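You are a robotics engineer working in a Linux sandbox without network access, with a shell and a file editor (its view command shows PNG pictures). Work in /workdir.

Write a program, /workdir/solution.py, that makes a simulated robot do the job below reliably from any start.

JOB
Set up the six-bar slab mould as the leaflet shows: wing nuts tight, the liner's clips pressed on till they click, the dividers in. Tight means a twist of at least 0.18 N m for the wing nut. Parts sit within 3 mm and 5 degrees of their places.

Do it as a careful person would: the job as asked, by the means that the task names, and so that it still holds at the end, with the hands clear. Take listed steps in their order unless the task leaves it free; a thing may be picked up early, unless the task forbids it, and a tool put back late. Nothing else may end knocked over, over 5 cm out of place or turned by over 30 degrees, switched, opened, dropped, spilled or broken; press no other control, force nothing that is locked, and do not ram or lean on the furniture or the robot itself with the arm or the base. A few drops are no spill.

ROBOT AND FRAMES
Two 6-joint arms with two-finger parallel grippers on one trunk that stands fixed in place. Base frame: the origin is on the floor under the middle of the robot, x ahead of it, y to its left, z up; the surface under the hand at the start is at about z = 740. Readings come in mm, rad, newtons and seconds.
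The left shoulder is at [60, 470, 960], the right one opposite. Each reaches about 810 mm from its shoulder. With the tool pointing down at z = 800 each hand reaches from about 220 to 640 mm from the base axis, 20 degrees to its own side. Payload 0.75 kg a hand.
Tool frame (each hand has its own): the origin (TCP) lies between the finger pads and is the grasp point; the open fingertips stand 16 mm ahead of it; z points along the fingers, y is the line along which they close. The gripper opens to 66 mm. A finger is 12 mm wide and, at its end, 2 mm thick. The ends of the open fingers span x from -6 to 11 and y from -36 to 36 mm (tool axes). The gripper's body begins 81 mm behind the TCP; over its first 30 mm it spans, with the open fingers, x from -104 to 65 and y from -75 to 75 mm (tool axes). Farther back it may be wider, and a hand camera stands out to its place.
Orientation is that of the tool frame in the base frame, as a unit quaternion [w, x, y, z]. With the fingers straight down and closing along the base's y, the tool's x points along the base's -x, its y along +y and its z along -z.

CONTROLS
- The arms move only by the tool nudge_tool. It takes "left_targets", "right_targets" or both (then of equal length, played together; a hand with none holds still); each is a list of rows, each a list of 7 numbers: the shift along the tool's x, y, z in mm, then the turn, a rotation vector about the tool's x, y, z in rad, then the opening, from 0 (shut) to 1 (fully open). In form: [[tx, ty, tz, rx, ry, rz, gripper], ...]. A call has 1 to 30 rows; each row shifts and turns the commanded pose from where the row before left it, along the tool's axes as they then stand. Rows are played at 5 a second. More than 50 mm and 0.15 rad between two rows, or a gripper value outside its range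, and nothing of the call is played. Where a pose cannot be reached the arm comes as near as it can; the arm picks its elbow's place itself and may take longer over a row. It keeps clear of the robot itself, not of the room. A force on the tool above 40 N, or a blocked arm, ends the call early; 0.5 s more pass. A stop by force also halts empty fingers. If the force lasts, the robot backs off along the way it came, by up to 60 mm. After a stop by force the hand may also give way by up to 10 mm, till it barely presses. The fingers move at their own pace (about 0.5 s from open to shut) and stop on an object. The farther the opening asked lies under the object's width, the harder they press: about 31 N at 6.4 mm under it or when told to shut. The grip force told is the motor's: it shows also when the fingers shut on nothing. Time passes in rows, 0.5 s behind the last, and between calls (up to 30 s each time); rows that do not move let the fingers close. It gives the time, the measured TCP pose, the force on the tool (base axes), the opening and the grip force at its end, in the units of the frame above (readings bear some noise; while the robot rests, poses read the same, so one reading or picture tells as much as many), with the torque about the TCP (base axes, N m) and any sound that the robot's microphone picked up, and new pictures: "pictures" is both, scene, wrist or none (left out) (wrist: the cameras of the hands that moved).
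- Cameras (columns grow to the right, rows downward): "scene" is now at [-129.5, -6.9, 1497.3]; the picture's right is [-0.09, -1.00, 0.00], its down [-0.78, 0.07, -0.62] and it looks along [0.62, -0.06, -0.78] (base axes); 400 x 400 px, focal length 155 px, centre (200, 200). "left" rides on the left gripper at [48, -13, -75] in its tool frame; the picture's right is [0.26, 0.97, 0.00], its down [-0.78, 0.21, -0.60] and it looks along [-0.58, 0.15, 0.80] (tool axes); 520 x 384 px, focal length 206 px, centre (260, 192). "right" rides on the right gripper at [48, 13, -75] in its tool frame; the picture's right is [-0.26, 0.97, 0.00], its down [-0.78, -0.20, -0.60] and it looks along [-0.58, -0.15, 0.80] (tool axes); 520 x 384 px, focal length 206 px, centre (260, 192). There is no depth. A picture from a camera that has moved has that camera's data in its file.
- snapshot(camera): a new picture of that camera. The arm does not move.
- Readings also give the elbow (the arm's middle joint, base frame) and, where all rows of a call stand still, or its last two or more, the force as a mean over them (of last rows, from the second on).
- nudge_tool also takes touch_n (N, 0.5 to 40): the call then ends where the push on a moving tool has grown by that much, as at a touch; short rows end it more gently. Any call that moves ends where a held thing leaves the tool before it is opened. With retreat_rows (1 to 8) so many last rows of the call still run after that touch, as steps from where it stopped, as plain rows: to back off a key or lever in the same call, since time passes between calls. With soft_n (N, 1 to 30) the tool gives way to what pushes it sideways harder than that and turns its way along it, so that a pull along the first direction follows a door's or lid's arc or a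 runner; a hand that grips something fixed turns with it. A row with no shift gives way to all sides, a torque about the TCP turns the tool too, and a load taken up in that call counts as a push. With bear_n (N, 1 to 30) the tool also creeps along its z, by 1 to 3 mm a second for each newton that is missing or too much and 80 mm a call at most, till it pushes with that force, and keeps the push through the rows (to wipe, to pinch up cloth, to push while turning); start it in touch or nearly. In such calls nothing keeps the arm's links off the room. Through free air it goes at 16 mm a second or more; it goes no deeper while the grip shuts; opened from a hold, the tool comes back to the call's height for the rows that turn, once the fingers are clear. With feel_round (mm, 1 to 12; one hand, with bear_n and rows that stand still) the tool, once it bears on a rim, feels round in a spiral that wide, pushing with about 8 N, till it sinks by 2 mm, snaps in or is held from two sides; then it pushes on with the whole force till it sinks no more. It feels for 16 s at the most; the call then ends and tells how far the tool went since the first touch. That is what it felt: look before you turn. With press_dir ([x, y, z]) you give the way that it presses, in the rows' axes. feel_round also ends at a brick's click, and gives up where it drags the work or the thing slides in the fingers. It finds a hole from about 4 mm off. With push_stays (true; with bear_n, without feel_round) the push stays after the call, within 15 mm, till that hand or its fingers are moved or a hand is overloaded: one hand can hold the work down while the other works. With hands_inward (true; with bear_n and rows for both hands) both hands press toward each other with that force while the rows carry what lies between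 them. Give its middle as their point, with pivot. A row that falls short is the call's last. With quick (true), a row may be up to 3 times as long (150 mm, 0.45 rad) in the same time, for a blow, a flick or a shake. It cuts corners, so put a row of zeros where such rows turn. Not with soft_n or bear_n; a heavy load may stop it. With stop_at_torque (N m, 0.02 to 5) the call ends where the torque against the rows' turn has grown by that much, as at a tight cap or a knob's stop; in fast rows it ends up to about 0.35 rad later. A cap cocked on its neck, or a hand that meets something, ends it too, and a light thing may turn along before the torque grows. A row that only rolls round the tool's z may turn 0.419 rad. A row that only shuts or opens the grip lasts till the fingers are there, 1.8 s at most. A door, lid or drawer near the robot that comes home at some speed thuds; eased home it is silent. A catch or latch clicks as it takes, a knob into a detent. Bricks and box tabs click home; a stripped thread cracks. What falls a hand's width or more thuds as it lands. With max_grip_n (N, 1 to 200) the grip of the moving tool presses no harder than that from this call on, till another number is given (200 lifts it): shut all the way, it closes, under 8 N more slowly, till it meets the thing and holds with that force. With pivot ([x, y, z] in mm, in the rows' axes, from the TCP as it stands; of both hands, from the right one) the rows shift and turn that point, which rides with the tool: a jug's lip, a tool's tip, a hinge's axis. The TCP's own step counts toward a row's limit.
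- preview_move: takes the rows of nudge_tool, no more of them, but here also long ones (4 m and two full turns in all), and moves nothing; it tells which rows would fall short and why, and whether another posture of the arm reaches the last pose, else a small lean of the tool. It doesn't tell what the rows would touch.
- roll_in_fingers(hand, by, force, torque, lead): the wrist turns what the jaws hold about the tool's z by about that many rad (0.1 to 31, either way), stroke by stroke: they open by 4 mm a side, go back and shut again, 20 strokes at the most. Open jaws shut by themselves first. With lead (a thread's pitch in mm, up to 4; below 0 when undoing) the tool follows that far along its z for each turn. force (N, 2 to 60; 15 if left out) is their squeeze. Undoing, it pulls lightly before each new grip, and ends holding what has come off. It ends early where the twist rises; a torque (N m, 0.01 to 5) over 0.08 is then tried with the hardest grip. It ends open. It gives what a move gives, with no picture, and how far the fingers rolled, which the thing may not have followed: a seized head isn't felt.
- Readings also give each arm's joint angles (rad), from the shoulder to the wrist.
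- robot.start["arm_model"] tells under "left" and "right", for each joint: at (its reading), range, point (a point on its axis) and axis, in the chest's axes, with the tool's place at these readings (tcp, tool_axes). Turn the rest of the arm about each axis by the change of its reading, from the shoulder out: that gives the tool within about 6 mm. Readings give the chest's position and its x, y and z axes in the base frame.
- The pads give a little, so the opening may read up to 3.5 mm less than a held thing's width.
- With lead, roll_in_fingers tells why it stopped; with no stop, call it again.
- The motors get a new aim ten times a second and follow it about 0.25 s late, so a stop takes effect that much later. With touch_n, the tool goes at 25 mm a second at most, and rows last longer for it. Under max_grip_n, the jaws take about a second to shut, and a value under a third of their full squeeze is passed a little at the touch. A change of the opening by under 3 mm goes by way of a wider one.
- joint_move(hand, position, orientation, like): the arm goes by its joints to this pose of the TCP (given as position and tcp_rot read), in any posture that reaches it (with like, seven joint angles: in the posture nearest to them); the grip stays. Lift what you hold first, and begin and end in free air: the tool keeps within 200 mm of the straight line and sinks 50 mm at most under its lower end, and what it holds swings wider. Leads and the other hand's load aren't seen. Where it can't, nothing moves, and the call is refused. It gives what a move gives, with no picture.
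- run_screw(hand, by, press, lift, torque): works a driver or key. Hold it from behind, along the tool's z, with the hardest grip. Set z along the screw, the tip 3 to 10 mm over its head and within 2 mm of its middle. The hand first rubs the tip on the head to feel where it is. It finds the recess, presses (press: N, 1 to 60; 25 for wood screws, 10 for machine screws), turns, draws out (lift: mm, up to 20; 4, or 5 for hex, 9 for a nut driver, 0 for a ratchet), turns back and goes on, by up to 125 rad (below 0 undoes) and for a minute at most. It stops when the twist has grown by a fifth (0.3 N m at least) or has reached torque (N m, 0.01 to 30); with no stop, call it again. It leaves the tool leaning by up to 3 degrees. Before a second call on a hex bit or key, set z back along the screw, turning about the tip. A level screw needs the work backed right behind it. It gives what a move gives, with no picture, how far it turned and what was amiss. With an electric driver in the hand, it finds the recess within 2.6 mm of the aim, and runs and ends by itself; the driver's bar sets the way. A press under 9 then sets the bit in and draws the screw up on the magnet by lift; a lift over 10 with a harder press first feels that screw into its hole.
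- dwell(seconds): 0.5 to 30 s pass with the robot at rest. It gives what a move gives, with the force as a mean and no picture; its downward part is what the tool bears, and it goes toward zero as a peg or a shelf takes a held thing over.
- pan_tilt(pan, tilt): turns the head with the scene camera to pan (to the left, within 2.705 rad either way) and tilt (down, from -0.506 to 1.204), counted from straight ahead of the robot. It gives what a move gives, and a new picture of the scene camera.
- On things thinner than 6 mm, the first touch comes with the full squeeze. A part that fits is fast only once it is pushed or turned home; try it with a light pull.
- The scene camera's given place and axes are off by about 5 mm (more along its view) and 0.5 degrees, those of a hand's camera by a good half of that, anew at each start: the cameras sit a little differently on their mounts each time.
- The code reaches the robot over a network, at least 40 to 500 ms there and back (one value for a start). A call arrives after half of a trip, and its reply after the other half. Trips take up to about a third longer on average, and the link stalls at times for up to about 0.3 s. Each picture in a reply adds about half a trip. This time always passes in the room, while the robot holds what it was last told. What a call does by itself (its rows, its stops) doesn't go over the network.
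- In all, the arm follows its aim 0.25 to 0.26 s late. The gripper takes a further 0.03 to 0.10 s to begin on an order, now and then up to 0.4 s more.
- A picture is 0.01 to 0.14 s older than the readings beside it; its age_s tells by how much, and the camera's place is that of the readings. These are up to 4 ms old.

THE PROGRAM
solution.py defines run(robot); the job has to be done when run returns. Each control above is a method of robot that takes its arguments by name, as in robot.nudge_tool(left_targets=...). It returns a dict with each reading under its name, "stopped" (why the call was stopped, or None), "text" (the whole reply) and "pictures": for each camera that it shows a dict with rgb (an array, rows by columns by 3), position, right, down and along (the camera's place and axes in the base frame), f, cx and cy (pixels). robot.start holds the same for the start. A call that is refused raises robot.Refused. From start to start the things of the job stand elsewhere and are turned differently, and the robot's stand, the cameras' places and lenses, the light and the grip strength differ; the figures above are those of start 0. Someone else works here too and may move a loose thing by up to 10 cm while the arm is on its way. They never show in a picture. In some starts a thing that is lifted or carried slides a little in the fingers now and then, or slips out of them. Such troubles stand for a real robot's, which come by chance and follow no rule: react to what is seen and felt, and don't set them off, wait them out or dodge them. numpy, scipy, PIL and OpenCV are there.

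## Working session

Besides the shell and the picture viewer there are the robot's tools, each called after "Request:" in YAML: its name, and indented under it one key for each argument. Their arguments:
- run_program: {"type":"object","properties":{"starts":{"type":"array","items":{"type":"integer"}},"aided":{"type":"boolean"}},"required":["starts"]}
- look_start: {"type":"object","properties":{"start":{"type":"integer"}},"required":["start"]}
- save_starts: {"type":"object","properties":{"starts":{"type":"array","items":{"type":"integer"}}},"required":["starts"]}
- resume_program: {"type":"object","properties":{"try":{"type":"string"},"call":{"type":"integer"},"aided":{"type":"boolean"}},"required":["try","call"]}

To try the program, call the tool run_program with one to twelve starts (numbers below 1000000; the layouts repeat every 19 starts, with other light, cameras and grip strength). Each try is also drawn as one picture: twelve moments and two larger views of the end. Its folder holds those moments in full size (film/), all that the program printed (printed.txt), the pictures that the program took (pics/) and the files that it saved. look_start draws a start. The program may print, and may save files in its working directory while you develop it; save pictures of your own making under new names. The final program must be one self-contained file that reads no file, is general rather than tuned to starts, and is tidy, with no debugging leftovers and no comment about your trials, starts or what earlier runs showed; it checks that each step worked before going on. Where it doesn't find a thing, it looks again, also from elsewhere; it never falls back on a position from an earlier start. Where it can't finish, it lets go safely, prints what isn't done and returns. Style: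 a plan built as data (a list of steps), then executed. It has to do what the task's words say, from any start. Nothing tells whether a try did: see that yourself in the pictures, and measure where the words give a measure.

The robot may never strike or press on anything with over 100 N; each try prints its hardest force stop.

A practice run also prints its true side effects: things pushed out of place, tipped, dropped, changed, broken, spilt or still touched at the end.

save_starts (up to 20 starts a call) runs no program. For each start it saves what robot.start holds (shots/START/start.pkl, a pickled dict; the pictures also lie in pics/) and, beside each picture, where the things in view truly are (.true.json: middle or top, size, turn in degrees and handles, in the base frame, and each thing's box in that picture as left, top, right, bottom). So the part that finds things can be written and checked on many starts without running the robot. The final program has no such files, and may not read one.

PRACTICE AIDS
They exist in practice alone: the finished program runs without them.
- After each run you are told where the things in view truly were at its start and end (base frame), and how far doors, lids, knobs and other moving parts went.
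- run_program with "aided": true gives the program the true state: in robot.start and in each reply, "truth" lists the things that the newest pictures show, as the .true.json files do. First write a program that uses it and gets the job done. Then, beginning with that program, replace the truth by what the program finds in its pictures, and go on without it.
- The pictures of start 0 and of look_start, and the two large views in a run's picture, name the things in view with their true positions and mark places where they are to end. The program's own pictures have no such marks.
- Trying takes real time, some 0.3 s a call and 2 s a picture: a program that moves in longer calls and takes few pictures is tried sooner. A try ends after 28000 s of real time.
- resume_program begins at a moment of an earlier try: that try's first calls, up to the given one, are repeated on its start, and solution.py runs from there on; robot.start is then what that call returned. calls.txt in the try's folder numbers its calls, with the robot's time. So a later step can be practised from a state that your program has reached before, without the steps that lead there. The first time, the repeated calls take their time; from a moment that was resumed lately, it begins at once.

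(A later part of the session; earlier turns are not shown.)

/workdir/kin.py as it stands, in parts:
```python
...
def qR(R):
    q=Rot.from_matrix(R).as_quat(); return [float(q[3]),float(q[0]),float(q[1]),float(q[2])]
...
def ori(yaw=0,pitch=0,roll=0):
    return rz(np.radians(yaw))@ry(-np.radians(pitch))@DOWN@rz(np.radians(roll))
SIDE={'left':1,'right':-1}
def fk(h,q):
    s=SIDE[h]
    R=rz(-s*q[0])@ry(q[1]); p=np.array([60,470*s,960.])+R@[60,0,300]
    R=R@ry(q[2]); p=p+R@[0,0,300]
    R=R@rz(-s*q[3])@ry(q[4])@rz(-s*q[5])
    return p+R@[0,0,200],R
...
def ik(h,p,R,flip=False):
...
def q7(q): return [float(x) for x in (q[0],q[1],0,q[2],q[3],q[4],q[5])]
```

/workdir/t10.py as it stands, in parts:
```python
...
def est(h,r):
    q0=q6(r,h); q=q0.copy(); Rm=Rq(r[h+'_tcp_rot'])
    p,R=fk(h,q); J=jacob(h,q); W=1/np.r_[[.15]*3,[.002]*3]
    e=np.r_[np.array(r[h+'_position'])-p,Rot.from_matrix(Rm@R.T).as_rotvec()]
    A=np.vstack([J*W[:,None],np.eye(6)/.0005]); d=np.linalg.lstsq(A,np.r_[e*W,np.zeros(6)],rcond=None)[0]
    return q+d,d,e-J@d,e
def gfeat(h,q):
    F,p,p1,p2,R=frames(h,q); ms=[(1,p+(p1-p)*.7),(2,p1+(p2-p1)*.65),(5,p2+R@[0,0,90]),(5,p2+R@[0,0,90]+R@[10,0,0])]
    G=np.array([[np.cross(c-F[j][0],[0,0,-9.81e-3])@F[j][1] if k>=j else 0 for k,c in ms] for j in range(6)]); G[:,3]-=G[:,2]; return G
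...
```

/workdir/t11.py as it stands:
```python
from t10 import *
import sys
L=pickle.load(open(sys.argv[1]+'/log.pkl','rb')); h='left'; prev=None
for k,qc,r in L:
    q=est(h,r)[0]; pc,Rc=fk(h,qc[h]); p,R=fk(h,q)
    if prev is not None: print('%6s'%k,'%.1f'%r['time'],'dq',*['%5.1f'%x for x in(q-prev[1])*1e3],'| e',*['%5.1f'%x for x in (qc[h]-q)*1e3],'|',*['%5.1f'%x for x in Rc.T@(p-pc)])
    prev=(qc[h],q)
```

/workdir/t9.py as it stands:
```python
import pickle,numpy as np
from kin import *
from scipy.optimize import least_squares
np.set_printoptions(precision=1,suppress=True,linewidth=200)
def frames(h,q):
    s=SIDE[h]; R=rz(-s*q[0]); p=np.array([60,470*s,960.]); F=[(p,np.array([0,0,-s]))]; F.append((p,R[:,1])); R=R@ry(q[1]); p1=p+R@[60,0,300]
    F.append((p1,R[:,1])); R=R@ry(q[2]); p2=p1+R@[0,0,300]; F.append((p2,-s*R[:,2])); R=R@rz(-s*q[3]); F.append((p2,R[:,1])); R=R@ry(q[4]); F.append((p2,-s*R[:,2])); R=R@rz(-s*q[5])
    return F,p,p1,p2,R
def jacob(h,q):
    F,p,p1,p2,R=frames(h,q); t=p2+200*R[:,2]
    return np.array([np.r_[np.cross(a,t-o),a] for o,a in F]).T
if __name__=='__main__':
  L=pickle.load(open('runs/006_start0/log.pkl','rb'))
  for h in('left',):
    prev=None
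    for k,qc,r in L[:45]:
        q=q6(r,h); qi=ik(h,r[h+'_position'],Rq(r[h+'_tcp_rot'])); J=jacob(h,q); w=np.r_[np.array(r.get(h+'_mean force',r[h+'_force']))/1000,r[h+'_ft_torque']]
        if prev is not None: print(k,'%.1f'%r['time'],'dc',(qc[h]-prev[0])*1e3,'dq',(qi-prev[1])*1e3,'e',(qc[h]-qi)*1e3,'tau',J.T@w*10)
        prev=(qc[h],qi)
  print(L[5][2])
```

```bash
cd /workdir; python3 t11.py runs/010_start0
```

```text
   big 5.7 dq   0.1  47.2   0.3  -1.9 -29.9   0.1 | e  -4.0  -9.2 -12.8  -0.0 -10.8  -1.3 |   3.1  -9.5   7.0
 t0.20 6.6 dq  -0.1   0.9  -0.9  -0.0  -0.2  -0.0 | e  -3.9  -9.6 -12.0  -0.0 -10.9  -1.3 |   3.0  -9.4   7.0
 t0.20 7.5 dq  -0.5   0.2  -0.1  -0.2  -4.1  -0.0 | e  -3.4  -9.4 -12.1   0.2  -7.2  -1.2 |   2.9  -8.5   7.0
 t0.20 8.4 dq  -0.0   0.7  -1.3  -0.0   0.3  -0.0 | e  -3.4  -9.5 -10.9   0.2  -7.8  -1.2 |   2.7  -8.3   6.8
 t0.20 9.3 dq   0.3   1.4  -0.3   0.1  -0.1   0.0 | e  -3.7 -10.4 -10.7   0.1  -8.1  -1.2 |   2.7  -8.5   7.2
 t0.20 10.3 dq  -0.1  -0.0  -0.2  -0.0  -0.1  -0.0 | e  -3.6  -9.9 -10.6   0.1  -8.3  -1.2 |   2.7  -8.4   6.9
 t0.20 11.2 dq  -0.1   0.4   0.0  -0.0  -0.1  -0.0 | e  -3.5  -9.9 -10.7   0.1  -8.5  -1.2 |   2.8  -8.4   6.9
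 t0.20 12.1 dq   0.0   0.6  -1.2   0.0   0.4   0.0 | e  -3.6 -10.0  -9.6   0.1  -9.2  -1.2 |   2.6  -8.2   6.7
 t0.20 13.1 dq  -0.3   0.2  -0.3  -0.1   0.0  -0.0 | e  -3.3  -9.8  -9.5   0.2  -9.6  -1.2 |   2.7  -8.1   6.6
 t0.45 13.9 dq   0.2   1.9  -0.1   0.0  -1.1   0.0 | e  -3.4 -10.6  -9.6   0.2  -9.3  -1.2 |   2.8  -8.3   7.0
 t0.45 14.8 dq  -0.1  -0.1  -0.1  -0.0  -0.1  -0.0 | e  -3.4  -9.5  -9.8   0.2 -10.0  -1.2 |   2.8  -8.3   6.5
 t0.45 15.8 dq  -0.1   0.4  -0.4  -0.0  -2.4  -0.0 | e  -3.2  -8.9  -9.7   0.2  -8.4  -1.2 |   2.6  -7.8   6.2
 t0.45 16.6 dq  -0.8   2.5  -1.3   0.3   0.3  -0.1 | e  -2.5 -10.3  -8.7  -0.1  -9.5  -1.2 |   3.0  -7.7   6.7
 t0.45 17.6 dq   0.3   1.6   0.2   0.1   0.2   0.0 | e  -2.7 -10.9  -9.2  -0.1 -10.5  -1.2 |   3.1  -8.3   7.0
 t0.45 18.4 dq  -0.2   1.2  -0.4  -0.0  -4.3  -0.0 | e  -2.5 -11.0  -9.1  -0.1  -6.9  -1.2 |   2.9  -7.6   7.1
 t0.45 19.4 dq  -0.1   0.1  -0.1  -0.0  -0.1  -0.0 | e  -2.5 -10.0  -9.3  -0.1  -7.6  -1.2 |   2.9  -7.6   6.7
 t0.45 20.3 dq  -0.1   0.1  -0.1  -0.0  -0.1  -0.0 | e  -2.4  -9.0  -9.5  -0.1  -8.3  -1.2 |   2.9  -7.5   6.2
 t0.90 21.2 dq  -0.0   1.6  -0.4   0.0  -2.5   0.0 | e  -2.4  -8.4  -9.7  -0.1  -7.4  -1.2 |   2.8  -7.3   6.0
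 t0.90 22.1 dq   0.2   2.0  -0.5   0.0  -0.3   0.0 | e  -2.6  -8.3  -9.8  -0.1  -8.6  -1.2 |   2.8  -7.6   5.9
 t0.90 23.0 dq  -0.1   4.2   0.0  -0.1  -1.7  -0.0 | e  -2.5 -10.4 -10.4  -0.1  -8.4  -1.2 |   3.2  -8.2   7.1
 t0.90 23.9 dq  -0.2   2.5   0.0  -0.0  -2.2  -0.0 | e  -2.3 -10.7 -11.1  -0.0  -7.7  -1.1 |   3.5  -8.4   7.4
 t0.90 24.8 dq  -0.2   2.2  -0.3  -0.0  -3.3  -0.0 | e  -2.1 -10.8 -11.4   0.0  -6.0  -1.1 |   3.5  -8.2   7.5
 t0.90 25.8 dq   0.1   2.4  -0.5   0.0  -0.1   0.0 | e  -2.2 -11.0 -11.7   0.0  -7.4  -1.1 |   3.6  -8.6   7.6
 t0.90 26.7 dq   0.1   2.2  -1.3   0.1  -1.6  -1.9 | e  -2.3 -11.0 -11.0  -0.1  -7.3   0.7 |   3.4  -8.4   7.5
 t0.90 27.6 dq  -0.5   1.9   0.2  -0.2  -1.9  -0.0 | e  -1.8 -10.7 -11.8   0.0  -6.9   0.8 |   3.8  -8.4   7.5
 t1.80 28.5 dq   0.2   4.8  -0.3   0.0  -1.1   0.0 | e  -2.0 -11.2 -12.9   0.0  -8.8   0.8 |   4.2  -9.4   7.9
 t1.80 29.4 dq  -0.4   3.4  -0.3  -0.1  -4.4  -0.0 | e  -1.6 -10.2 -14.1   0.1  -7.4   0.8 |   4.4  -9.2   7.7
 t1.80 30.4 dq   0.1   3.7  -1.4  -0.0   0.5  -0.0 | e  -1.8  -9.5 -14.2   0.1 -10.8   0.8 |   4.6  -9.7   7.3
 t1.80 31.3 dq  -0.0   5.4  -1.8   0.1  -3.0   0.0 | e  -1.8 -10.5 -13.8  -0.0 -10.8   0.8 |   4.6  -9.9   7.7
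 t1.80 32.2 dq   0.1   6.4  -3.5   0.0  -4.1   0.0 | e  -1.9 -12.4 -11.9  -0.1  -9.6   0.8 |   4.3  -9.5   8.3
 t1.80 33.1 dq   0.1   2.7  -0.2  -0.1  -3.3  -0.0 | e  -2.0 -10.7 -13.3  -0.0  -9.1   0.8 |   4.3  -9.5   7.7
 t1.80 34.0 dq  -0.4   6.3  -3.0  -0.1  -1.8  -0.0 | e  -1.6 -12.5 -12.0   0.1 -10.1   0.8 |   4.6  -9.6   8.3
 t1.80 34.9 dq   0.5   1.7  -0.1   0.2  -5.3   0.0 | e  -2.2  -9.7 -13.5  -0.1  -7.7   0.8 |   4.0  -9.2   7.3
   m.2 37.6 dq  -0.6   6.1  -3.4  -0.2  -1.7  -0.0 | e  -1.6 -10.9 -12.0   0.0  -9.1   0.8 |   4.3  -9.1   7.5
   m.2 40.4 dq  -0.1   7.1  -1.8  -0.1  -3.8  -0.0 | e  -1.5 -12.9 -12.1   0.1  -8.4   0.8 |   4.6  -9.5   8.5
   m.2 43.0 dq   0.1   0.5  -1.2   0.1  -3.2   0.0 | e  -1.6  -8.4 -12.9   0.0  -8.2   0.8 |   4.1  -8.6   6.5
   m.2 45.8 dq   0.3   9.9  -2.2  -1.8  -4.1   0.1 | e  -1.9 -13.2 -12.6   1.9  -7.1   0.7 |   4.7  -9.6   8.7
   m.2 48.5 dq  -0.1   4.9  -3.9  -0.0   0.1  -0.0 | e  -1.8 -13.1 -10.8   1.9 -10.1   0.7 |   4.7  -9.4   8.3
   m.2 51.2 dq  -0.2   3.5  -1.0   0.3  -4.9  -0.0 | e  -1.6 -11.5 -11.9   1.6  -8.2   0.8 |   4.5  -9.1   7.8
  m.45 52.9 dq  -0.3   5.6  -2.0  -0.0  -1.2   0.0 | e  -1.3 -11.4 -12.3   1.6 -10.3   0.8 |   5.0  -9.5   7.8
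  m.45 54.6 dq   0.1   5.1  -2.1   0.0  -4.1   0.0 | e  -1.4 -10.8 -12.7   1.5  -9.5   0.8 |   4.9  -9.4   7.5
  m.45 56.3 dq  -0.1   9.8  -5.5  -0.0  -3.0  -0.0 | e  -1.3 -14.9  -9.8   1.6  -9.7   0.8 |   4.9  -9.4   8.9
  m.45 58.0 dq   0.5   7.0  -4.0   0.1  -3.9   0.0 | e  -1.7 -16.1  -8.4   1.4  -8.9   0.8 |   4.5  -9.3   9.2
  m.45 59.7 dq  -0.4   3.9  -0.5  -0.2  -4.9  -0.0 | e  -1.3 -14.2 -10.6   1.6  -7.1   0.8 |   4.8  -9.2   8.8
  m.45 61.5 dq  -0.3   8.6  -4.2  -0.0  -2.0   0.0 | e  -1.1 -17.0  -9.1   1.6  -8.2   0.8 |   5.1  -9.6   9.8
r0.001 62.4 dq  -0.1   0.6  -1.0  -0.0  -1.4  -0.0 | e  -1.0 -17.6  -8.1   1.6  -6.7  -0.2 |   4.9  -9.1   9.9
r0.001 63.3 dq   0.2   0.1  -0.6   0.1  -1.5   0.0 | e  -1.2 -17.7  -7.5   1.5  -5.2  -1.2 |   4.5  -8.7   9.8
r0.001 64.2 dq  -0.1   0.8  -0.6  -0.0  -0.1  -0.0 | e  -1.1 -18.5  -6.9   1.5  -5.2  -2.2 |   4.5  -8.6  10.1
r0.001 65.2 dq   0.0   0.1  -0.2   0.0  -0.1   0.0 | e  -1.2 -18.6  -6.7   1.5  -5.0  -3.2 |   4.4  -8.6  10.1
r0.001 66.1 dq   0.0   0.0   0.0   0.0   0.0   0.0 | e  -1.2 -18.6  -6.7   1.5  -5.0  -4.2 |   4.4  -8.6  10.1
r0.001 67.1 dq  -0.1   0.3  -0.6  -0.0   0.2  -0.0 | e  -1.1 -18.9  -6.1   1.5  -5.2  -5.2 |   4.4  -8.5  10.1
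r0.002 68.0 dq  -0.0  -0.1   0.3  -0.1  -1.8  -7.1 | e  -1.1 -18.8  -6.4   1.6  -3.4  -0.1 |   4.3  -8.3  10.1
r0.002 69.1 dq  -0.0   0.1   0.0   0.0  -0.0   0.0 | e  -1.1 -18.9  -6.4   1.6  -3.4  -2.1 |   4.3  -8.3  10.2
r0.002 70.0 dq   0.1   0.0  -0.1   0.0  -0.0   0.0 | e  -1.2 -18.9  -6.4   1.6  -3.3  -4.1 |   4.2  -8.3  10.2
r0.002 70.9 dq  -0.1   0.2  -0.1  -0.0  -0.1  -0.0 | e  -1.1 -19.1  -6.3   1.6  -3.3  -6.1 |   4.2  -8.3  10.3
r0.002 71.8 dq  -0.0   0.0   0.0   0.0   0.1  -6.9 | e  -1.1 -19.1  -6.3   1.6  -3.3  -1.2 |   4.2  -8.3  10.3
r0.002 72.7 dq   0.0   0.1  -0.2   0.0  -0.1   0.0 | e  -1.2 -19.2  -6.2   1.6  -3.2  -3.2 |   4.1  -8.3  10.3
r0.004 73.6 dq  -0.0   0.1   0.0   0.0  -0.0   0.0 | e  -1.2 -19.3  -6.2   1.6  -3.2  -7.2 |   4.1  -8.4  10.3
r0.004 74.5 dq   0.0  -0.0  -0.0  -0.0  -0.1  -8.0 | e  -1.2 -19.3  -6.2   1.6  -3.1  -3.1 |   4.1  -8.4  10.3
r0.004 75.4 dq  -0.1   0.0  -0.1  -0.0  -0.1  -0.0 | e  -1.1 -19.3  -6.1   1.6  -3.0  -7.1 |   4.1  -8.3  10.3
r0.004 76.3 dq   0.0   0.7  -0.7  -0.0  -0.0  -9.0 | e  -1.1 -20.0  -5.4   1.6  -3.0  -2.2 |   4.0  -8.3  10.5
r0.004 77.2 dq  -0.1   0.6  -1.2  -0.0   0.4  -0.0 | e  -1.1 -20.6  -4.2   1.7  -3.4  -6.2 |   3.8  -8.0  10.6
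r0.004 78.2 dq  -0.0  -0.0  -0.0   0.1   0.0  -6.9 | e  -1.0 -20.6  -4.2   1.5  -3.4  -3.2 |   3.8  -8.0  10.6
r0.010 79.0 dq   0.1  -0.1  -0.2  -0.2  -0.1  -7.1 | e  -1.1 -20.5  -4.0   1.7  -3.2  -6.1 |   3.6  -8.0  10.5
r0.010 80.0 dq  -0.1   0.0   0.4   0.2  -1.7 -11.9 | e  -1.0 -20.6  -4.4   1.5  -1.5  -4.2 |   3.5  -7.9  10.6
r0.010 80.9 dq  -0.3   0.1   0.2   1.7  -1.9 -11.1 | e  -0.7 -20.7  -4.6  -0.2   0.4  -3.1 |   3.3  -7.7  10.7
r0.010 81.8 dq  -0.3   0.2   0.2  -0.0  -4.9  -9.0 | e  -0.4 -20.9  -4.8  -0.1   5.3  -4.1 |   3.0  -6.9  10.9
r0.010 82.7 dq   0.5  -0.7   0.9  -1.9  10.5 -10.0 | e  -0.9 -20.2  -5.7   1.7  -5.1  -4.1 |   3.9  -9.0  10.7
r0.010 83.7 dq   0.1   0.5  -1.2  -1.9   1.4  -6.9 | e  -1.0 -20.7  -4.5   3.6  -6.6  -7.2 |   4.0  -8.8  10.6
```

```bash
cd /workdir; cat > solution.py <<'EOF'
import sys; sys.path.insert(0,'/workdir')
import numpy as np, pickle, time
from kin import *
def run(robot):
    log=[]; qc={}
    def rec(kind,r): log.append((kind,{h:q.copy() for h,q in qc.items()},{k:v for k,v in r.items() if k not in('pictures','truth')}))
    def jm(h):
        P,R=fk(h,qc[h]); return robot.joint_move(hand=h,position=list(P),orientation=qR(R),like=q7(qc[h]))
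    def nud(d,n=1,z=0,**kw):
        a={}
        for h in qc:
            rows=[]
            for k in range(n):
                pa,Ra=fk(h,qc[h]+d*k/n); pb,Rb=fk(h,qc[h]+d*(k+1)/n)
                rows.append([*map(float,Ra.T@(pb-pa)),*map(float,Rot.from_matrix(Ra.T@Rb).as_rotvec()),1])
            qc[h]=qc[h]+d; a[h+'_targets']=rows+[[0,0,0,0,0,0,1]]*z
        return robot.nudge_tool(**a,**kw)
    for h in('left','right'):
        s=SIDE[h]; qc[h]=ik(h,np.array([520,200.*s,930]),ori(-30*s,25,60*s)); r=jm(h)
    rec('jm',r); I=np.eye(6)
    for j,s,n in((5,.002,16),(5,.01,12),(3,.002,16),(4,.002,16),(0,.002,16)):
        for i in range(n): rec('j%d'%j,nud(I[j]*s))
    pickle.dump(log,open('log.pkl','wb'))
EOF
```

```text
(no output)
```

Request:
run_program:
  starts: [0]
  aided: true

```text
start 0: the program ran to its end; ended at 74 s after 78 calls; force stops 0; side effects: none; picture: runs/011_start0/film.png
truly, at the start (base frame, mm): long wall middle [482.0, 115.0, 780.0], turned 0.0 degrees; end wall middle [552.0, 230.0, 780.0], turned 0.0 degrees; long wall middle [603.0, 361.0, 771.0], turned 172.0 degrees; end wall middle [552.0, 290.0, 780.0], turned 0.0 degrees; small liner middle [584.0, -451.0, 780.0], turned -159.0 degrees; long divider middle [447.0, -380.0, 780.0], turned -90.0 degrees; short divider middle [402.0, -380.0, 780.0], turned -90.0 degrees; short divider middle [357.0, -380.0, 780.0], turned -90.0 degrees; wing nut middle [295.0, 356.0, 749.0], turned 29.0 degrees; wing nut middle [399.0, 381.0, 749.0], turned -94.0 degrees; wing nut middle [292.0, 166.0, 749.0], turned -96.0 degrees; liner clip middle [335.0, 257.0, 763.0], turned -168.0 degrees; liner clip middle [312.0, 72.0, 759.0], turned 20.0 degrees; liner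 clip middle [339.0, -275.0, 759.0], turned 85.0 degrees; liner clip middle [346.0, -212.0, 763.0], turned 142.0 degrees; slab mould board middle [482.0, -80.0, 755.0], turned -90.0 degrees
truly, at the end (base frame, mm): long wall middle [482.0, 115.0, 780.0], turned 0.0 degrees; end wall middle [552.0, 230.0, 780.0], turned 0.0 degrees; long wall middle [603.0, 361.0, 771.0], turned 172.0 degrees; end wall middle [552.0, 290.0, 780.0], turned 0.0 degrees; small liner middle [584.0, -451.0, 780.0], turned -159.0 degrees; long divider middle [447.0, -380.0, 780.0], turned -90.0 degrees; short divider middle [402.0, -380.0, 780.0], turned -90.0 degrees; short divider middle [357.0, -380.0, 780.0], turned -90.0 degrees; wing nut middle [295.0, 356.0, 749.0], turned 29.0 degrees; wing nut middle [399.0, 381.0, 749.0], turned -94.0 degrees; wing nut middle [292.0, 166.0, 749.0], turned -96.0 degrees; liner clip middle [335.0, 257.0, 763.0], turned -168.0 degrees; liner clip middle [312.0, 72.0, 759.0], turned 20.0 degrees; liner clip middle [339.0, -275.0, 759.0], turned 85.0 degrees; liner clip middle [346.0, -212.0, 763.0], turned 142.0 degrees; mould base middle [522.0, -80.0, 791.0], turned -90.0 degrees
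```

```bash
cd /workdir; python3 t11.py runs/011_start0 | cut -c1-100
```

```text
    j5 5.5 dq  -0.0   0.3   0.3  -0.0   0.1  -0.0 | e  -4.0  -9.5  -1.0  -0.2  -4.1   1.1 |  -0.0  -
    j5 6.4 dq  -0.1   0.2   0.1   0.1   0.0   0.0 | e  -3.9  -9.7  -1.1  -0.3  -4.1   3.1 |   0.1  -
    j5 7.3 dq  -0.3   0.5   0.9  -0.1   0.2  -0.0 | e  -3.6 -10.2  -2.0  -0.2  -4.3   5.1 |   0.5  -
    j5 8.2 dq  -0.1   0.2  -0.1  -0.0   1.8  -0.0 | e  -3.5 -10.4  -1.9  -0.1  -6.1   7.1 |   0.8  -
    j5 9.2 dq   0.1   0.2   0.2  -0.0   0.1   2.0 | e  -3.6 -10.6  -2.1  -0.1  -6.2   7.1 |   0.8  -
    j5 10.1 dq  -0.1  -0.2   0.3  -0.0   0.2  -0.0 | e  -3.5 -10.4  -2.4  -0.1  -6.4   9.1 |   1.0  
    j5 11.0 dq  -0.1   0.2   0.1   0.0   0.1   0.0 | e  -3.4 -10.6  -2.6  -0.1  -6.5  11.1 |   1.1  
    j5 11.8 dq  -0.5   0.2  -0.1  -7.2  -0.2  17.0 | e  -2.9 -10.8  -2.5   7.0  -6.4  -3.9 |   2.2  
    j5 12.8 dq   0.3   0.2   0.1  -1.9   0.1   0.0 | e  -3.1 -11.1  -2.6   8.9  -6.4  -1.9 |   2.4  
    j5 13.7 dq   0.1   0.1   0.1   0.0   0.1   0.0 | e  -3.2 -11.1  -2.7   8.9  -6.5   0.1 |   2.4  
    j5 14.6 dq  -0.2  -0.0   1.3   4.9  -4.5  -0.0 | e  -3.0 -11.1  -4.0   4.0  -2.0   2.1 |   1.7  
    j5 15.5 dq  -0.4   0.2   0.6   0.4  -1.7  -0.0 | e  -2.6 -11.3  -4.6   3.6  -0.3   4.1 |   1.8  
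    j5 16.4 dq  -0.1   0.2   0.2   0.1   0.2   0.0 | e  -2.5 -11.4  -4.9   3.6  -0.5   6.1 |   1.9  
    j5 17.3 dq  -0.4  -0.5   1.2   1.8  -0.4  -0.1 | e  -2.1 -11.0  -6.1   1.8  -0.1   8.2 |   2.1  
    j5 18.3 dq   0.3  -0.1   0.1   0.1   0.1   0.0 | e  -2.4 -10.9  -6.3   1.7  -0.2  10.2 |   2.0  
    j5 19.1 dq  -0.1   0.9  -0.6  -0.0  -0.1  -0.0 | e  -2.3 -11.8  -5.7   1.7  -0.2  12.2 |   2.0  
    j5 20.1 dq  -0.1  -0.0   0.4   5.0   2.2   7.1 | e  -2.2 -11.8  -6.1  -3.3  -2.4  15.1 |   1.9  
    j5 21.0 dq  -0.1   0.6  -0.2  -8.2   1.7  22.8 | e  -2.1 -12.4  -5.9   4.9  -4.1   2.3 |   3.2  
    j5 21.9 dq   0.1   0.1  -0.1   3.3  -0.0   0.2 | e  -2.1 -12.5  -5.8   1.6  -4.0  12.0 |   2.8  
    j5 22.8 dq  -0.0  -0.1   0.3  -0.1  -1.8  13.9 | e  -2.1 -12.4  -6.1   1.7  -2.3   8.1 |   2.8  
    j5 23.7 dq   0.0   0.1   0.2  -0.1  -1.9   9.9 | e  -2.1 -12.5  -6.3   1.8  -0.4   8.2 |   2.7  
    j5 24.6 dq  -0.0  -0.4   1.0   0.0  -1.5  11.0 | e  -2.1 -12.1  -7.4   1.8   1.2   7.2 |   2.7  
    j5 25.6 dq   0.0   0.2   0.3   5.1   5.2   5.1 | e  -2.1 -12.2  -7.6  -3.3  -4.0  12.1 |   2.9  
    j5 26.5 dq  -0.1   0.1   0.0   1.9  -0.1   9.0 | e  -2.0 -12.3  -7.6  -5.2  -3.9  13.1 |   2.8  
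    j5 27.4 dq  -0.0  -0.1   0.3  -7.0   3.3  15.0 | e  -2.0 -12.3  -8.0   1.7  -7.2   8.1 |   4.1  
    j5 28.3 dq  -0.1   0.1  -0.2  -0.1  -1.2  13.0 | e  -1.9 -12.4  -7.7   1.9  -6.0   5.2 |   4.1  
    j5 29.3 dq   0.1  -0.1   0.1  -0.0   0.1  12.0 | e  -1.9 -12.3  -7.8   1.9  -6.1   3.2 |   4.1  
    j5 30.3 dq  -0.1   0.7  -1.1  -0.0   0.4  -0.0 | e  -1.9 -13.0  -6.7   1.9  -6.5  13.2 |   4.1  
    j3 31.2 dq  -0.2   1.0  -0.6   5.1  -0.1   0.1 | e  -1.7 -14.0  -6.1  -1.2  -6.4  13.1 |   3.8  
    j3 32.1 dq   0.0   0.0   0.0   0.0   0.0   0.0 | e  -1.7 -14.0  -6.1   0.8  -6.4  13.1 |   4.1  
    j3 33.0 dq  -0.0   0.1   0.0   0.0  -0.0   0.0 | e  -1.7 -14.1  -6.1   2.8  -6.4  13.1 |   4.3  
    j3 33.9 dq   0.1   0.3   0.0   5.1   0.9   0.0 | e  -1.8 -14.4  -6.2  -0.3  -7.3  13.1 |   4.1  
    j3 34.9 dq  -0.1   0.1  -0.1  -0.0  -0.1  -0.0 | e  -1.7 -14.4  -6.1   1.7  -7.2  13.1 |   4.4  
    j3 35.8 dq  -0.5   0.0   0.0   1.8  -3.0   3.0 | e  -1.2 -14.5  -6.1   1.9  -4.2  10.1 |   4.2  
    j3 36.7 dq  -0.0  -0.1  -0.0  -0.2  -5.0   1.9 | e  -1.2 -14.3  -6.1   4.1   0.8   8.2 |   3.8  
    j3 37.6 dq  -0.0  -0.0   2.1   4.0  -3.8   0.0 | e  -1.2 -14.3  -8.2   2.0   4.7   8.2 |   3.7  
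    j3 38.5 dq   0.3  -0.1   0.7   0.1  -0.2   0.0 | e  -1.4 -14.2  -8.9   3.9   4.8   8.2 |   4.0  
    j3 39.4 dq  -0.0   0.0   0.2  -0.0   0.1   2.0 | e  -1.4 -14.2  -9.1   6.0   4.7   6.2 |   4.3  
    j3 40.3 dq  -0.0   0.2   0.2  -0.0   0.1  -0.0 | e  -1.3 -14.4  -9.3   8.0   4.6   6.2 |   4.7  
    j3 41.2 dq   0.1   0.1   0.1   3.2   0.1   2.1 | e  -1.4 -14.5  -9.4   6.9   4.6   4.1 |   4.6  
    j3 42.1 dq   0.0  -0.4   1.4   0.0  -0.3   0.0 | e  -1.4 -14.1 -10.8   8.9   4.9   4.1 |   5.1  
    j3 43.0 dq   0.0   0.1   0.1   1.9   0.1   2.9 | e  -1.4 -14.2 -10.9   8.9   4.8   1.1 |   5.2  
    j3 43.9 dq  -0.2   0.1   0.1   2.0   0.1   0.1 | e  -1.2 -14.3 -11.0   8.9   4.7   1.1 |   5.4  
    j3 44.8 dq   0.1   0.1   0.1  -0.1   0.1   1.9 | e  -1.3 -14.4 -11.2  11.0   4.7  -0.8 |   5.6  
    j4 45.8 dq   0.0  -0.0   0.1   8.0   5.0  -2.1 | e  -1.3 -14.3 -11.2   3.0   1.7   1.2 |   5.1  
    j4 46.7 dq  -0.1   0.1  -0.3  -0.0   1.8   0.1 | e  -1.2 -14.4 -10.9   3.0   1.9   1.1 |   5.1  
    j4 47.6 dq   0.1   0.1   0.5  -0.9   5.3  -0.0 | e  -1.4 -14.6 -11.5   3.9  -1.5   1.1 |   5.7  
    j4 48.5 dq   0.0   0.0   0.0   0.0   0.0   0.0 | e  -1.4 -14.6 -11.5   3.9   0.5   1.1 |   5.4  
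    j4 49.4 dq   0.0   0.0   0.0   0.0   0.0   0.0 | e  -1.4 -14.6 -11.5   3.9   2.5   1.1 |   5.2  
    j4 50.3 dq   0.1  -0.1  -0.3  -0.0   5.8  -0.0 | e  -1.4 -14.5 -11.2   3.9  -1.3   1.1 |   5.5  
    j4 51.2 dq   0.0   0.1   0.0  -0.0  -0.0  -0.0 | e  -1.4 -14.6 -11.2   3.9   0.7   1.1 |   5.3  
    j4 52.1 dq   0.1  -0.1   0.1   0.0   0.1   0.0 | e  -1.5 -14.5 -11.3   3.9   2.7   1.1 |   5.0  
    j4 53.0 dq  -0.1   0.2  -0.0  -0.0   4.9   0.1 | e  -1.3 -14.7 -11.3   3.9  -0.2   1.1 |   5.5  
    j4 53.9 dq  -0.6   0.0   0.0   0.4   0.1  -0.0 | e  -0.8 -14.7 -11.3   3.5   1.7   1.1 |   5.4  
    j4 54.8 dq  -0.0   0.0   0.2  -0.0   0.1  -0.0 | e  -0.7 -14.8 -11.5   3.5   3.6   1.1 |   5.2  
    j4 55.8 dq   0.1  -0.5   1.2  -0.1   1.6  -0.1 | e  -0.8 -14.3 -12.6   3.6   4.0   1.2 |   5.4  
    j4 56.7 dq  -0.0   0.1  -0.2   0.0   0.8  -0.0 | e  -0.8 -14.4 -12.4   3.6   5.2   1.2 |   5.2  
    j4 57.6 dq  -0.0  -0.5   0.3  -0.0   0.4  -0.0 | e  -0.8 -14.0 -12.8   3.6   6.8   1.2 |   5.0  
    j4 58.5 dq  -0.3   0.5  -0.2   0.0   5.7   0.1 | e  -0.4 -14.4 -12.5   3.6   3.1   1.1 |   5.6  
    j4 59.4 dq  -0.1  -0.0   0.1  -0.0   0.0  -0.0 | e  -0.3 -14.4 -12.6   3.6   5.1   1.1 |   5.4  
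    j0 60.3 dq   0.0   0.1   0.0  -0.0  -0.0  -0.0 | e   1.7 -14.5 -12.6   3.6   5.1   1.1 |   6.2  
    j0 61.2 dq  -0.0  -0.1   0.2  -0.0   0.1  -0.0 | e   3.7 -14.4 -12.8   3.6   5.0   1.1 |   7.1  
    j0 62.1 dq  -0.0   0.1  -0.0  -0.1   1.0  -0.0 | e   5.8 -14.5 -12.8   3.8   4.0   1.1 |   8.0  
    j0 63.0 dq   0.9  -0.2   0.1  -0.3   7.1  -3.0 | e   6.8 -14.3 -12.9   4.1  -3.1   4.2 |   9.4  
    j0 63.9 dq   2.1   0.7  -1.3   0.1   0.4   0.0 | e   6.7 -14.9 -11.6   4.0  -3.5   4.1 |   9.1  
    j0 64.9 dq   2.6  -0.1   0.2   0.2   0.1  -0.0 | e   6.1 -14.8 -11.8   3.8  -3.7   4.1 |   8.9  
    j0 65.8 dq   1.0   0.0  -0.5   3.0  -1.5  -2.0 | e   7.1 -14.9 -11.3   0.7  -2.2   6.1 |   8.7  
    j0 66.7 dq   0.0   0.0   0.4   2.0  -1.7  -2.0 | e   9.1 -14.9 -11.7  -1.2  -0.5   8.1 |   9.1  
    j0 67.6 dq   3.6  -0.8   1.1  -0.1  -0.4   0.0 | e   7.5 -14.1 -12.7  -1.2  -0.1   8.0 |   8.6  
    j0 68.5 dq   0.7  -0.0   0.1   0.1   0.0  -0.1 | e   8.8 -14.1 -12.8  -1.2  -0.1   8.2 |   9.1  
    j0 69.4 dq   2.1  -0.1  -0.1  -3.9  -0.0   0.1 | e   8.7 -13.9 -12.7   2.6  -0.1   8.1 |   9.5  
    j0 70.3 dq   3.2   0.3   0.1  -1.1   0.0   1.8 | e   7.5 -14.2 -12.8   3.7  -0.2   6.2 |   9.2  
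    j0 71.2 dq   3.2   0.0  -0.1  -2.1  -0.1   3.1 | e   6.2 -14.2 -12.7   5.8  -0.1   3.1 |   8.9  
    j0 72.0 dq   0.3   0.0  -0.0  -0.0  -0.0   1.9 | e   7.9 -14.3 -12.7   5.8  -0.1   1.2 |   9.6  
    j0 73.0 dq   1.5  -0.1  -0.2   2.3  -4.2   0.1 | e   8.4 -14.2 -12.5   3.6   4.1   1.1 |   8.9  
    j0 74.0 dq   3.7   0.2   0.4  -0.1   7.2  -0.0 | e   6.7 -14.4 -12.9   3.7  -3.1   1.2 |   9.3  
```

```bash
cd /workdir; cat > t12.py <<'EOF'
from t10 import *
np.set_printoptions(precision=2)
D=[]
for f in('008_start0','009_start0','011_start0','006_start0'):
    L=pickle.load(open('runs/%s/log.pkl'%f,'rb'))
    for h in('left','right'):
        for i in range(2,len(L)):
            k,qc,r=L[i]
            if k not in('soft','dw','zero','tiny') and np.abs(qc[h]-L[i-1][1][h]).max()>0: D.append((h,qc[h],est(h,r)[0],est(h,L[i-1][2])[0],f))
RC=Rot.from_matrix([fk(d[0],d[1])[1] for d in D]); RM=Rot.from_matrix([fk(d[0],d[2])[1] for d in D]); RP=Rot.from_matrix([fk(d[0],d[3])[1] for d in D])
JI=np.array([np.linalg.inv(jacob(d[0],d[1]))[:,3:] for d in D]); E=np.array([d[2]-d[1] for d in D]); F=np.array([d[4] for d in D])
print(len(D),E.std(0)*1e3)
res=[]
def test(name,RQ):
    dq=np.einsum('nij,nj->ni',JI,(RQ*RC.inv()).as_rotvec()); c=[np.corrcoef(dq[:,j],E[:,j])[0,1] for j in(3,4,5)]; res.append((np.mean(c),name,np.round(c,2),np.round(dq.std(0)[3:]*1e3,1)))
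G=Rot.create_group('O')
for s in(.002,1/256,.004,.005,1/128,.01,np.radians(.5),np.radians(1),.02):
    rd=lambda v:np.round(v/s)*s
    for gi,g in enumerate(G):
      for wi,w in enumerate(Rot.from_euler('z',[[0],[90],[180],[270]],degrees=True)):
        X=w*RC*g; b=lambda Y:w.inv()*Y*g.inv()
        test(('quat',s,gi,wi),b(Rot.from_quat(rd(X.as_quat()))))
        test(('rv',s,gi,wi),b(Rot.from_rotvec(rd(X.as_rotvec()))))
        if wi==0:
            for e in('xyz','zyx','XYZ','ZYZ'): test((e,s,gi),b(Rot.from_euler(e,rd(X.as_euler(e)))))
            M=rd(X.as_matrix()); test(('mat',s,gi),b(Rot.from_matrix(M)))
            a=M[:,:,0]/np.linalg.norm(M[:,:,0],axis=1)[:,None]; c=np.cross(a,M[:,:,1]); c/=np.linalg.norm(c,axis=1)[:,None]; test(('6d',s,gi),b(Rot.from_matrix(np.stack([a,np.cross(c,a),c],2))))
res.sort(key=lambda x:-x[0])
for r in res[:8]: print(r)
EOF
python3 t12.py 2>&1 | tail -12
```

```text
480 [4.84 9.41 6.46 4.06 4.61 5.13]
(np.float64(0.13228874297454168), ('mat', 0.02, 16), array([0.15, 0.02, 0.23]), array([7.8, 6.6, 8. ]))
(np.float64(0.132288742974541), ('mat', 0.02, 21), array([0.15, 0.02, 0.23]), array([7.8, 6.6, 8. ]))
(np.float64(0.13228874297454044), ('mat', 0.02, 20), array([0.15, 0.02, 0.23]), array([7.8, 6.6, 8. ]))
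(np.float64(0.13228874297454032), ('mat', 0.02, 13), array([0.15, 0.02, 0.23]), array([7.8, 6.6, 8. ]))
(np.float64(0.13228874297453863), ('mat', 0.02, 11), array([0.15, 0.02, 0.23]), array([7.8, 6.6, 8. ]))
(np.float64(0.13228874297453805), ('mat', 0.02, 8), array([0.15, 0.02, 0.23]), array([7.8, 6.6, 8. ]))
(np.float64(0.132288742974538), ('mat', 0.02, 2), array([0.15, 0.02, 0.23]), array([7.8, 6.6, 8. ]))
(np.float64(0.13228874297453788), ('mat', 0.02, 18), array([0.15, 0.02, 0.23]), array([7.8, 6.6, 8. ]))
```

```bash
cd /workdir; cat > t12.py <<'EOF'
from t10 import *
np.set_printoptions(precision=2)
D=[]
for f in('011_start0',):
    L=pickle.load(open('runs/%s/log.pkl'%f,'rb'))
    for h in('left','right'):
        for i in range(1,len(L)):
            k,qc,r=L[i]; D.append((h,qc[h],est(h,r)[0],est(h,L[i-1][2])[0],f,r))
import cv2
im=np.full((900,1500,3),255,np.uint8)
for hi,h in enumerate(('left','right')):
    X=[d for d in D if d[0]==h]
    for j in(3,4,5):
        y0=75+150*(hi*3+j-3); cv2.line(im,(0,y0),(1500,y0),(200,200,200))
        e=[(d[2]-d[1])[j]*1e3 for d in X]
        tq=[(jacob(h,d[2]).T@np.r_[np.array(d[5][h+'_force'])/1000,d[5][h+'_ft_torque']])[j] for d in X]
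        cv2.polylines(im,[np.int32([(20+19*i,y0-4*v) for i,v in enumerate(e)])],False,(255,0,0),2)
        cv2.polylines(im,[np.int32([(20+19*i,y0-(400 if j!=4 else 40)*v) for i,v in enumerate(tq)])],False,(0,0,255),1)
for i in(16,28,44,60): cv2.line(im,(10+19*i,0),(10+19*i,900),(0,150,0))
cv2.imwrite('v/a.png',im)
EOF
python3 t12.py 2>&1 | tail -12
```

```text
(no output)
```

View /workdir/v/a.png

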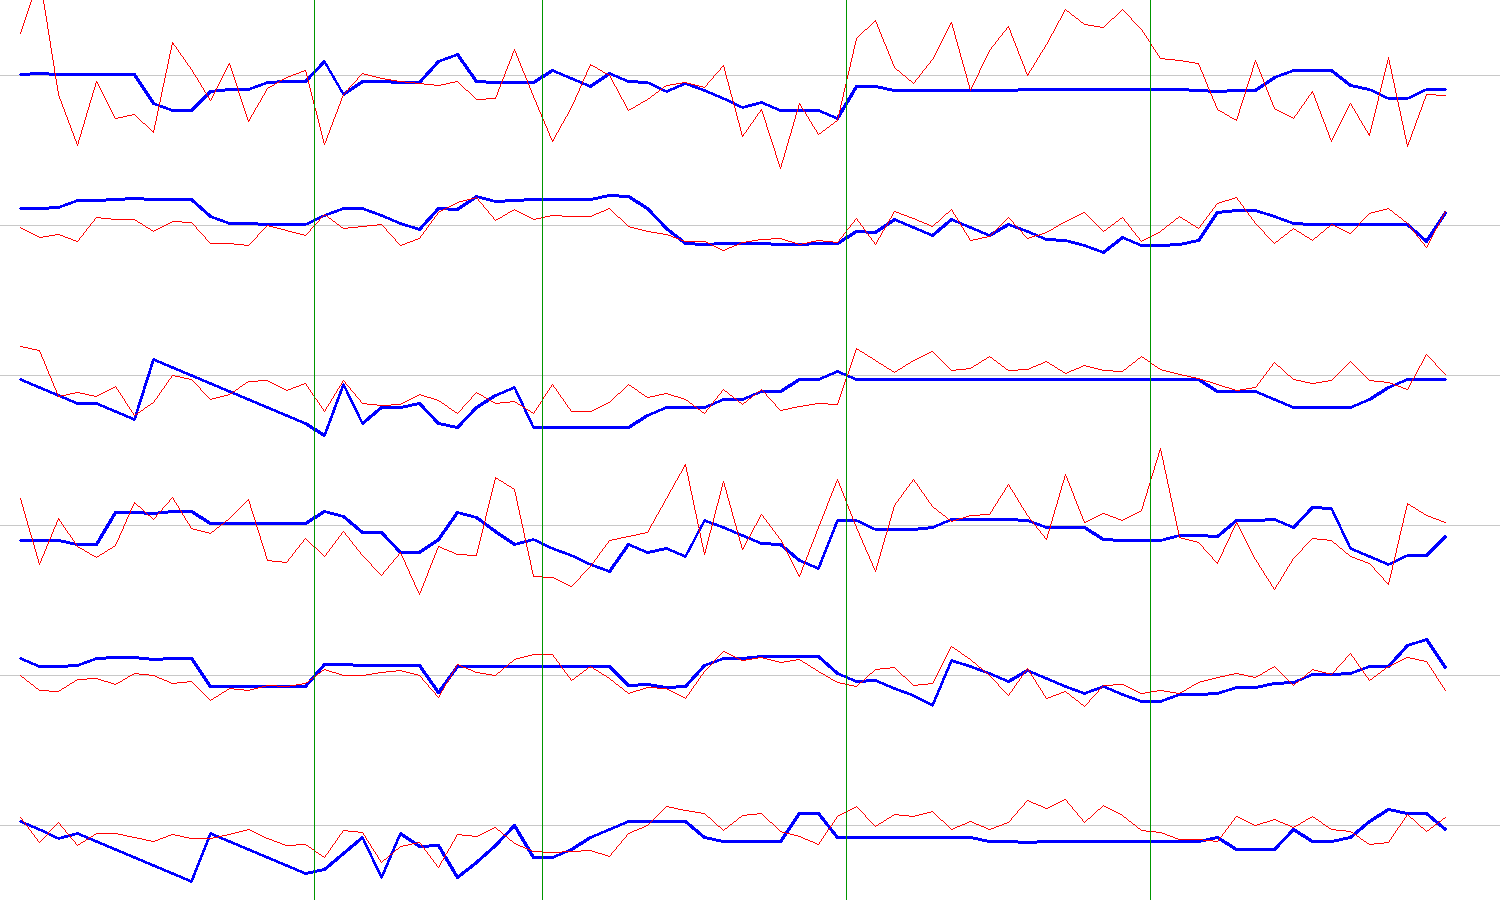

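```bash
cd /workdir; cat > t12.py <<'EOF'
from t10 import *
np.set_printoptions(precision=2)
L=pickle.load(open('runs/011_start0/log.pkl','rb'))
G=Rot.create_group('O')
def qmul(a,b):
    x,y,z,w=np.moveaxis(a,-1,0); X,Y,Z,W=np.moveaxis(b,-1,0)
    return np.stack([w*X+x*W+y*Z-z*Y,w*Y-x*Z+y*W+z*X,w*Z+x*Y-y*X+z*W,w*W-x*X-y*Y-z*Z],-1)
for h in('left','right'):
    C=np.array([l[1][h] for l in L]); Q=np.array([est(h,l[2])[0] for l in L])
    RC=Rot.from_matrix([fk(h,c)[1] for c in C]); JI=np.array([np.linalg.inv(jacob(h,c))[3:,3:]@fk(h,c)[1] for c in C]); E=(Q-C)[:,3:]; dE=np.diff(E,axis=0)
    ya=np.radians(np.arange(0,90,.04)); W=np.c_[0*ya,0*ya,np.sin(ya/2),np.cos(ya/2)]; res=[]
    ya=np.r_[ya,ya+np.pi/2]; W=np.c_[0*ya,0*ya,np.sin(ya/2),np.cos(ya/2)]
    for gi in (0,1,2,3,4,5,6,7,8,9,10,11,12,13,14,15,16,17,18,19,20,21,22,23):
        g=G[gi]
        if np.abs(g.as_quat()).max()>.99 and gi!=int(np.argmax(G.as_quat()[:,3])): continue
        X=qmul(W[:,None],(RC*g).as_quat()[None]).astype(np.float32); Xi=X*np.float32([-1,-1,-1,1]); M=np.einsum('nij,jk->nik',JI,g.as_matrix()).astype(np.float32)
        for s in(.004,.005,1/128,.01):
            d=2*qmul(Xi,np.round(X/s)*s-X)[...,:3]; dq=np.einsum('nij,wnj->wni',M,d); dd=np.diff(dq,axis=1)
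            c=(dd*dE).sum((1,2))/np.sqrt((dd**2).sum((1,2))*(dE**2).sum()); i=c.argmax(); res.append((round(float(c[i]),2),gi,s,round(float(np.degrees(ya[i])),2)))
    print(h,sorted(res)[::-1][:6])
EOF
time python3 t12.py 2>&1 | tail -12
```

```text
left [(0.43, 19, 0.01, 78.4), (0.43, 18, 0.01, 78.4), (0.43, 17, 0.01, 78.4), (0.43, 12, 0.01, 78.4), (0.43, 11, 0.01, 168.4), (0.43, 8, 0.01, 168.4)]
right [(0.43, 21, 0.004, 99.64), (0.43, 20, 0.004, 99.64), (0.43, 16, 0.004, 99.64), (0.43, 13, 0.004, 99.64), (0.43, 10, 0.004, 9.64), (0.43, 9, 0.004, 9.64)]
real	0m5.823s
user	0m5.626s
sys	0m0.187s
```

```bash
cd /workdir; cat > solution.py <<'EOF'
import sys; sys.path.insert(0,'/workdir')
import numpy as np, pickle, time
from t10 import *
def model(h,q):
    g=gfeat(h,q)@[.8,.75,.9,-.7]
    return -g*np.array([0,2.65,2.0,19,7,0])*1e-3, (np.array([6,5,3,1.5,2.5,3])+np.array([0,1,1,0,0,0])*np.abs(g))*1e-3
def run(robot):
    log=[]; qc={}; qm={}; rng=np.random.default_rng(0); H=('left','right')
    def read(r):
        for h in H: qm[h]=est(h,r)[0]
        return r
    def nud(new,n=1):
        a={}
        for h in H:
            rows=[]; d=new[h]-qc[h]
            for k in range(n):
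                pa,Ra=fk(h,qc[h]+d*k/n); pb,Rb=fk(h,qc[h]+d*(k+1)/n)
                rows.append([*map(float,Ra.T@(pb-pa)),*map(float,Rot.from_matrix(Ra.T@Rb).as_rotvec()),1])
            qc[h]=qc[h]+d; a[h+'_targets']=rows
        return read(robot.nudge_tool(**a))
    for p,yaw,pitch,roll in(((520,200,930),-30,25,60),((400,330,900),0,0,0),((600,130,950),-20,85,90)):
        for h in H:
            s=SIDE[h]; P=np.array(p,float)*[1,s,1]; R=ori(yaw*s,pitch,roll*s); qc[h]=ik(h,P,R)
            r=robot.joint_move(hand=h,position=list(P),orientation=qR(R),like=q7(qc[h]))
        read(r); q0={h:qm[h].copy() for h in H}
        for t in range(6):
            qd={h:q0[h]+rng.uniform(-1,1,6)*.012 for h in H}
            for it in range(5):
                new={}
                for h in H:
                    sag,f=model(h,qm[h]); pd,Rd=fk(h,qd[h]); tq=qd[h]
                    e=tq-qm[h]; go=np.abs(e)>np.array([.5,.5,.6,1.5,1.5,2])*1e-3
                    c=np.where(go,tq+sag+f*np.sign(e),qm[h]+sag)
                    if h=='right' and it>=1:
                        Rc=fk(h,qc[h])[1]; tq=ik(h,pd,fk(h,qm[h])[1]); e=tq-qm[h]; go=np.abs(e)>.5e-3
                        lo=qm[h]+sag-f*.7; hi=qm[h]+sag+f*.7
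                        c=np.where(go,tq+sag+f*np.sign(e),np.clip(qc[h],lo,hi)); c[3:]=0
                        pw,Rw=fk(h,c); w=pw-200*Rw[:,2]; c=ik(h,w+200*Rc[:,2],Rc)
                    new[h]=c
                prev={h:qm[h].copy() for h in H}; r=nud(new)
                log.append((it,{h:(qd[h].copy(),qc[h].copy(),prev[h],qm[h].copy()) for h in H}))
    pickle.dump(log,open('log.pkl','wb'))
EOF
cat > t13.py <<'EOF'
from t10 import *
import sys
np.set_printoptions(precision=2)
L=pickle.load(open(sys.argv[1]+'/log.pkl','rb'))
for h in('left','right'):
  for it in range(5):
    X=[d[h] for i,d in L if i==it]
    ep=np.array([np.linalg.norm(fk(h,x[0])[0]-fk(h,x[3])[0]) for x in X]); eq=np.array([x[3]-x[0] for x in X])*1e3
    print(h,it,'pos',np.sort(ep)[[2,5,9,13,16]],'q rms',np.sqrt((eq**2).mean(0)))
  for j in range(6):
    X=[d[h] for i,d in L if abs(d[h][3][j]-d[h][2][j])>.001]; s=np.array([np.sign(x[3][j]-x[2][j]) for x in X]); e=np.array([x[3][j]-x[0][j] for x in X])*1e3
    print(' ',j,len(X),'over+ %.1f(%.1f) over- %.1f(%.1f)'%(e[s>0].mean(),e[s>0].std(),-e[s<0].mean(),e[s<0].std()))
EOF
```

```text
(no output)
```

Request:
run_program:
  starts: [0]
  aided: true

```text
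start 0: the program ran to its end; ended at 101 s after 96 calls; force stops 0; side effects: none; picture: runs/012_start0/film.png
truly, at the start (base frame, mm): long wall middle [482.0, 115.0, 780.0], turned 0.0 degrees; end wall middle [552.0, 230.0, 780.0], turned 0.0 degrees; long wall middle [603.0, 361.0, 771.0], turned 172.0 degrees; end wall middle [552.0, 290.0, 780.0], turned 0.0 degrees; small liner middle [584.0, -451.0, 780.0], turned -159.0 degrees; long divider middle [447.0, -380.0, 780.0], turned -90.0 degrees; short divider middle [402.0, -380.0, 780.0], turned -90.0 degrees; short divider middle [357.0, -380.0, 780.0], turned -90.0 degrees; wing nut middle [295.0, 356.0, 749.0], turned 29.0 degrees; wing nut middle [399.0, 381.0, 749.0], turned -94.0 degrees; wing nut middle [292.0, 166.0, 749.0], turned -96.0 degrees; liner clip middle [335.0, 257.0, 763.0], turned -168.0 degrees; liner clip middle [312.0, 72.0, 759.0], turned 20.0 degrees; liner clip middle [339.0, -275.0, 759.0], turned 85.0 degrees; liner clip middle [346.0, -212.0, 763.0], turned 142.0 degrees; slab mould board middle [482.0, -80.0, 755.0], turned -90.0 degrees
truly, at the end (base frame, mm): long wall middle [482.0, 115.0, 780.0], turned 0.0 degrees; end wall middle [552.0, 230.0, 780.0], turned 0.0 degrees; long wall middle [603.0, 361.0, 771.0], turned 172.0 degrees; end wall middle [552.0, 290.0, 780.0], turned 0.0 degrees; small liner middle [584.0, -451.0, 780.0], turned -159.0 degrees; long divider middle [447.0, -380.0, 780.0], turned -90.0 degrees; short divider middle [402.0, -380.0, 780.0], turned -90.0 degrees; short divider middle [357.0, -380.0, 780.0], turned -90.0 degrees; wing nut middle [295.0, 356.0, 749.0], turned 29.0 degrees; wing nut middle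 [399.0, 381.0, 749.0], turned -94.0 degrees; wing nut middle [292.0, 166.0, 749.0], turned -96.0 degrees; liner clip middle [335.0, 257.0, 763.0], turned -168.0 degrees; liner clip middle [312.0, 72.0, 759.0], turned 20.0 degrees; liner clip middle [339.0, -275.0, 759.0], turned 85.0 degrees; liner clip middle [346.0, -212.0, 763.0], turned 142.0 degrees; mould base middle [522.0, -80.0, 791.0], turned -90.0 degrees
```

```bash
cd /workdir; python3 t13.py runs/012_start0
```

```text
left 0 pos [0.64 1.13 1.67 2.03 2.82] q rms [2.38 2.09 2.74 4.24 3.13 3.69]
left 1 pos [0.81 0.95 1.21 1.79 1.95] q rms [1.72 1.83 2.17 3.77 3.71 3.27]
left 2 pos [0.46 0.77 0.89 1.18 1.94] q rms [1.06 1.42 1.63 4.28 2.47 2.92]
left 3 pos [0.67 0.77 0.79 1.39 1.58] q rms [0.68 1.19 1.6  3.72 3.04 3.67]
left 4 pos [0.6  0.75 0.86 1.1  1.66] q rms [0.63 1.15 1.37 1.35 3.46 2.23]
  0 36 over+ -0.3(1.9) over- 1.3(1.4)
  1 56 over+ 0.9(1.5) over- 0.5(1.7)
  2 46 over+ 0.5(2.1) over- 0.2(2.1)
  3 68 over+ 1.6(3.7) over- 0.6(4.1)
  4 76 over+ 2.6(2.5) over- 2.0(2.4)
  5 60 over+ -0.4(3.4) over- 2.6(2.9)
right 0 pos [0.72 1.47 1.95 2.38 2.98] q rms [2.22 2.86 5.06 4.93 3.71 5.21]
right 1 pos [1.23 1.82 2.53 4.34 5.18] q rms [ 2.26  2.96  3.88  8.8  14.31 10.69]
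right 2 pos [1.04 1.49 2.14 2.93 4.39] q rms [ 2.83  8.32 11.65 15.25 20.47 17.3 ]
right 3 pos [0.99 1.05 2.05 2.74 4.54] q rms [ 3.47  8.44 13.31 17.66 25.25 19.01]
right 4 pos [0.45 0.88 1.74 2.83 3.02] q rms [ 3.11  9.06 14.81 11.7  22.59 14.92]
  0 50 over+ 2.0(2.6) over- 0.8(2.3)
  1 65 over+ 2.5(6.0) over- 6.0(7.1)
  2 61 over+ 6.6(10.7) over- 1.8(11.9)
  3 62 over+ 5.8(16.1) over- 5.4(11.7)
  4 72 over+ 7.0(17.1) over- 7.5(18.3)
  5 69 over+ 5.2(10.7) over- 8.3(15.3)
```

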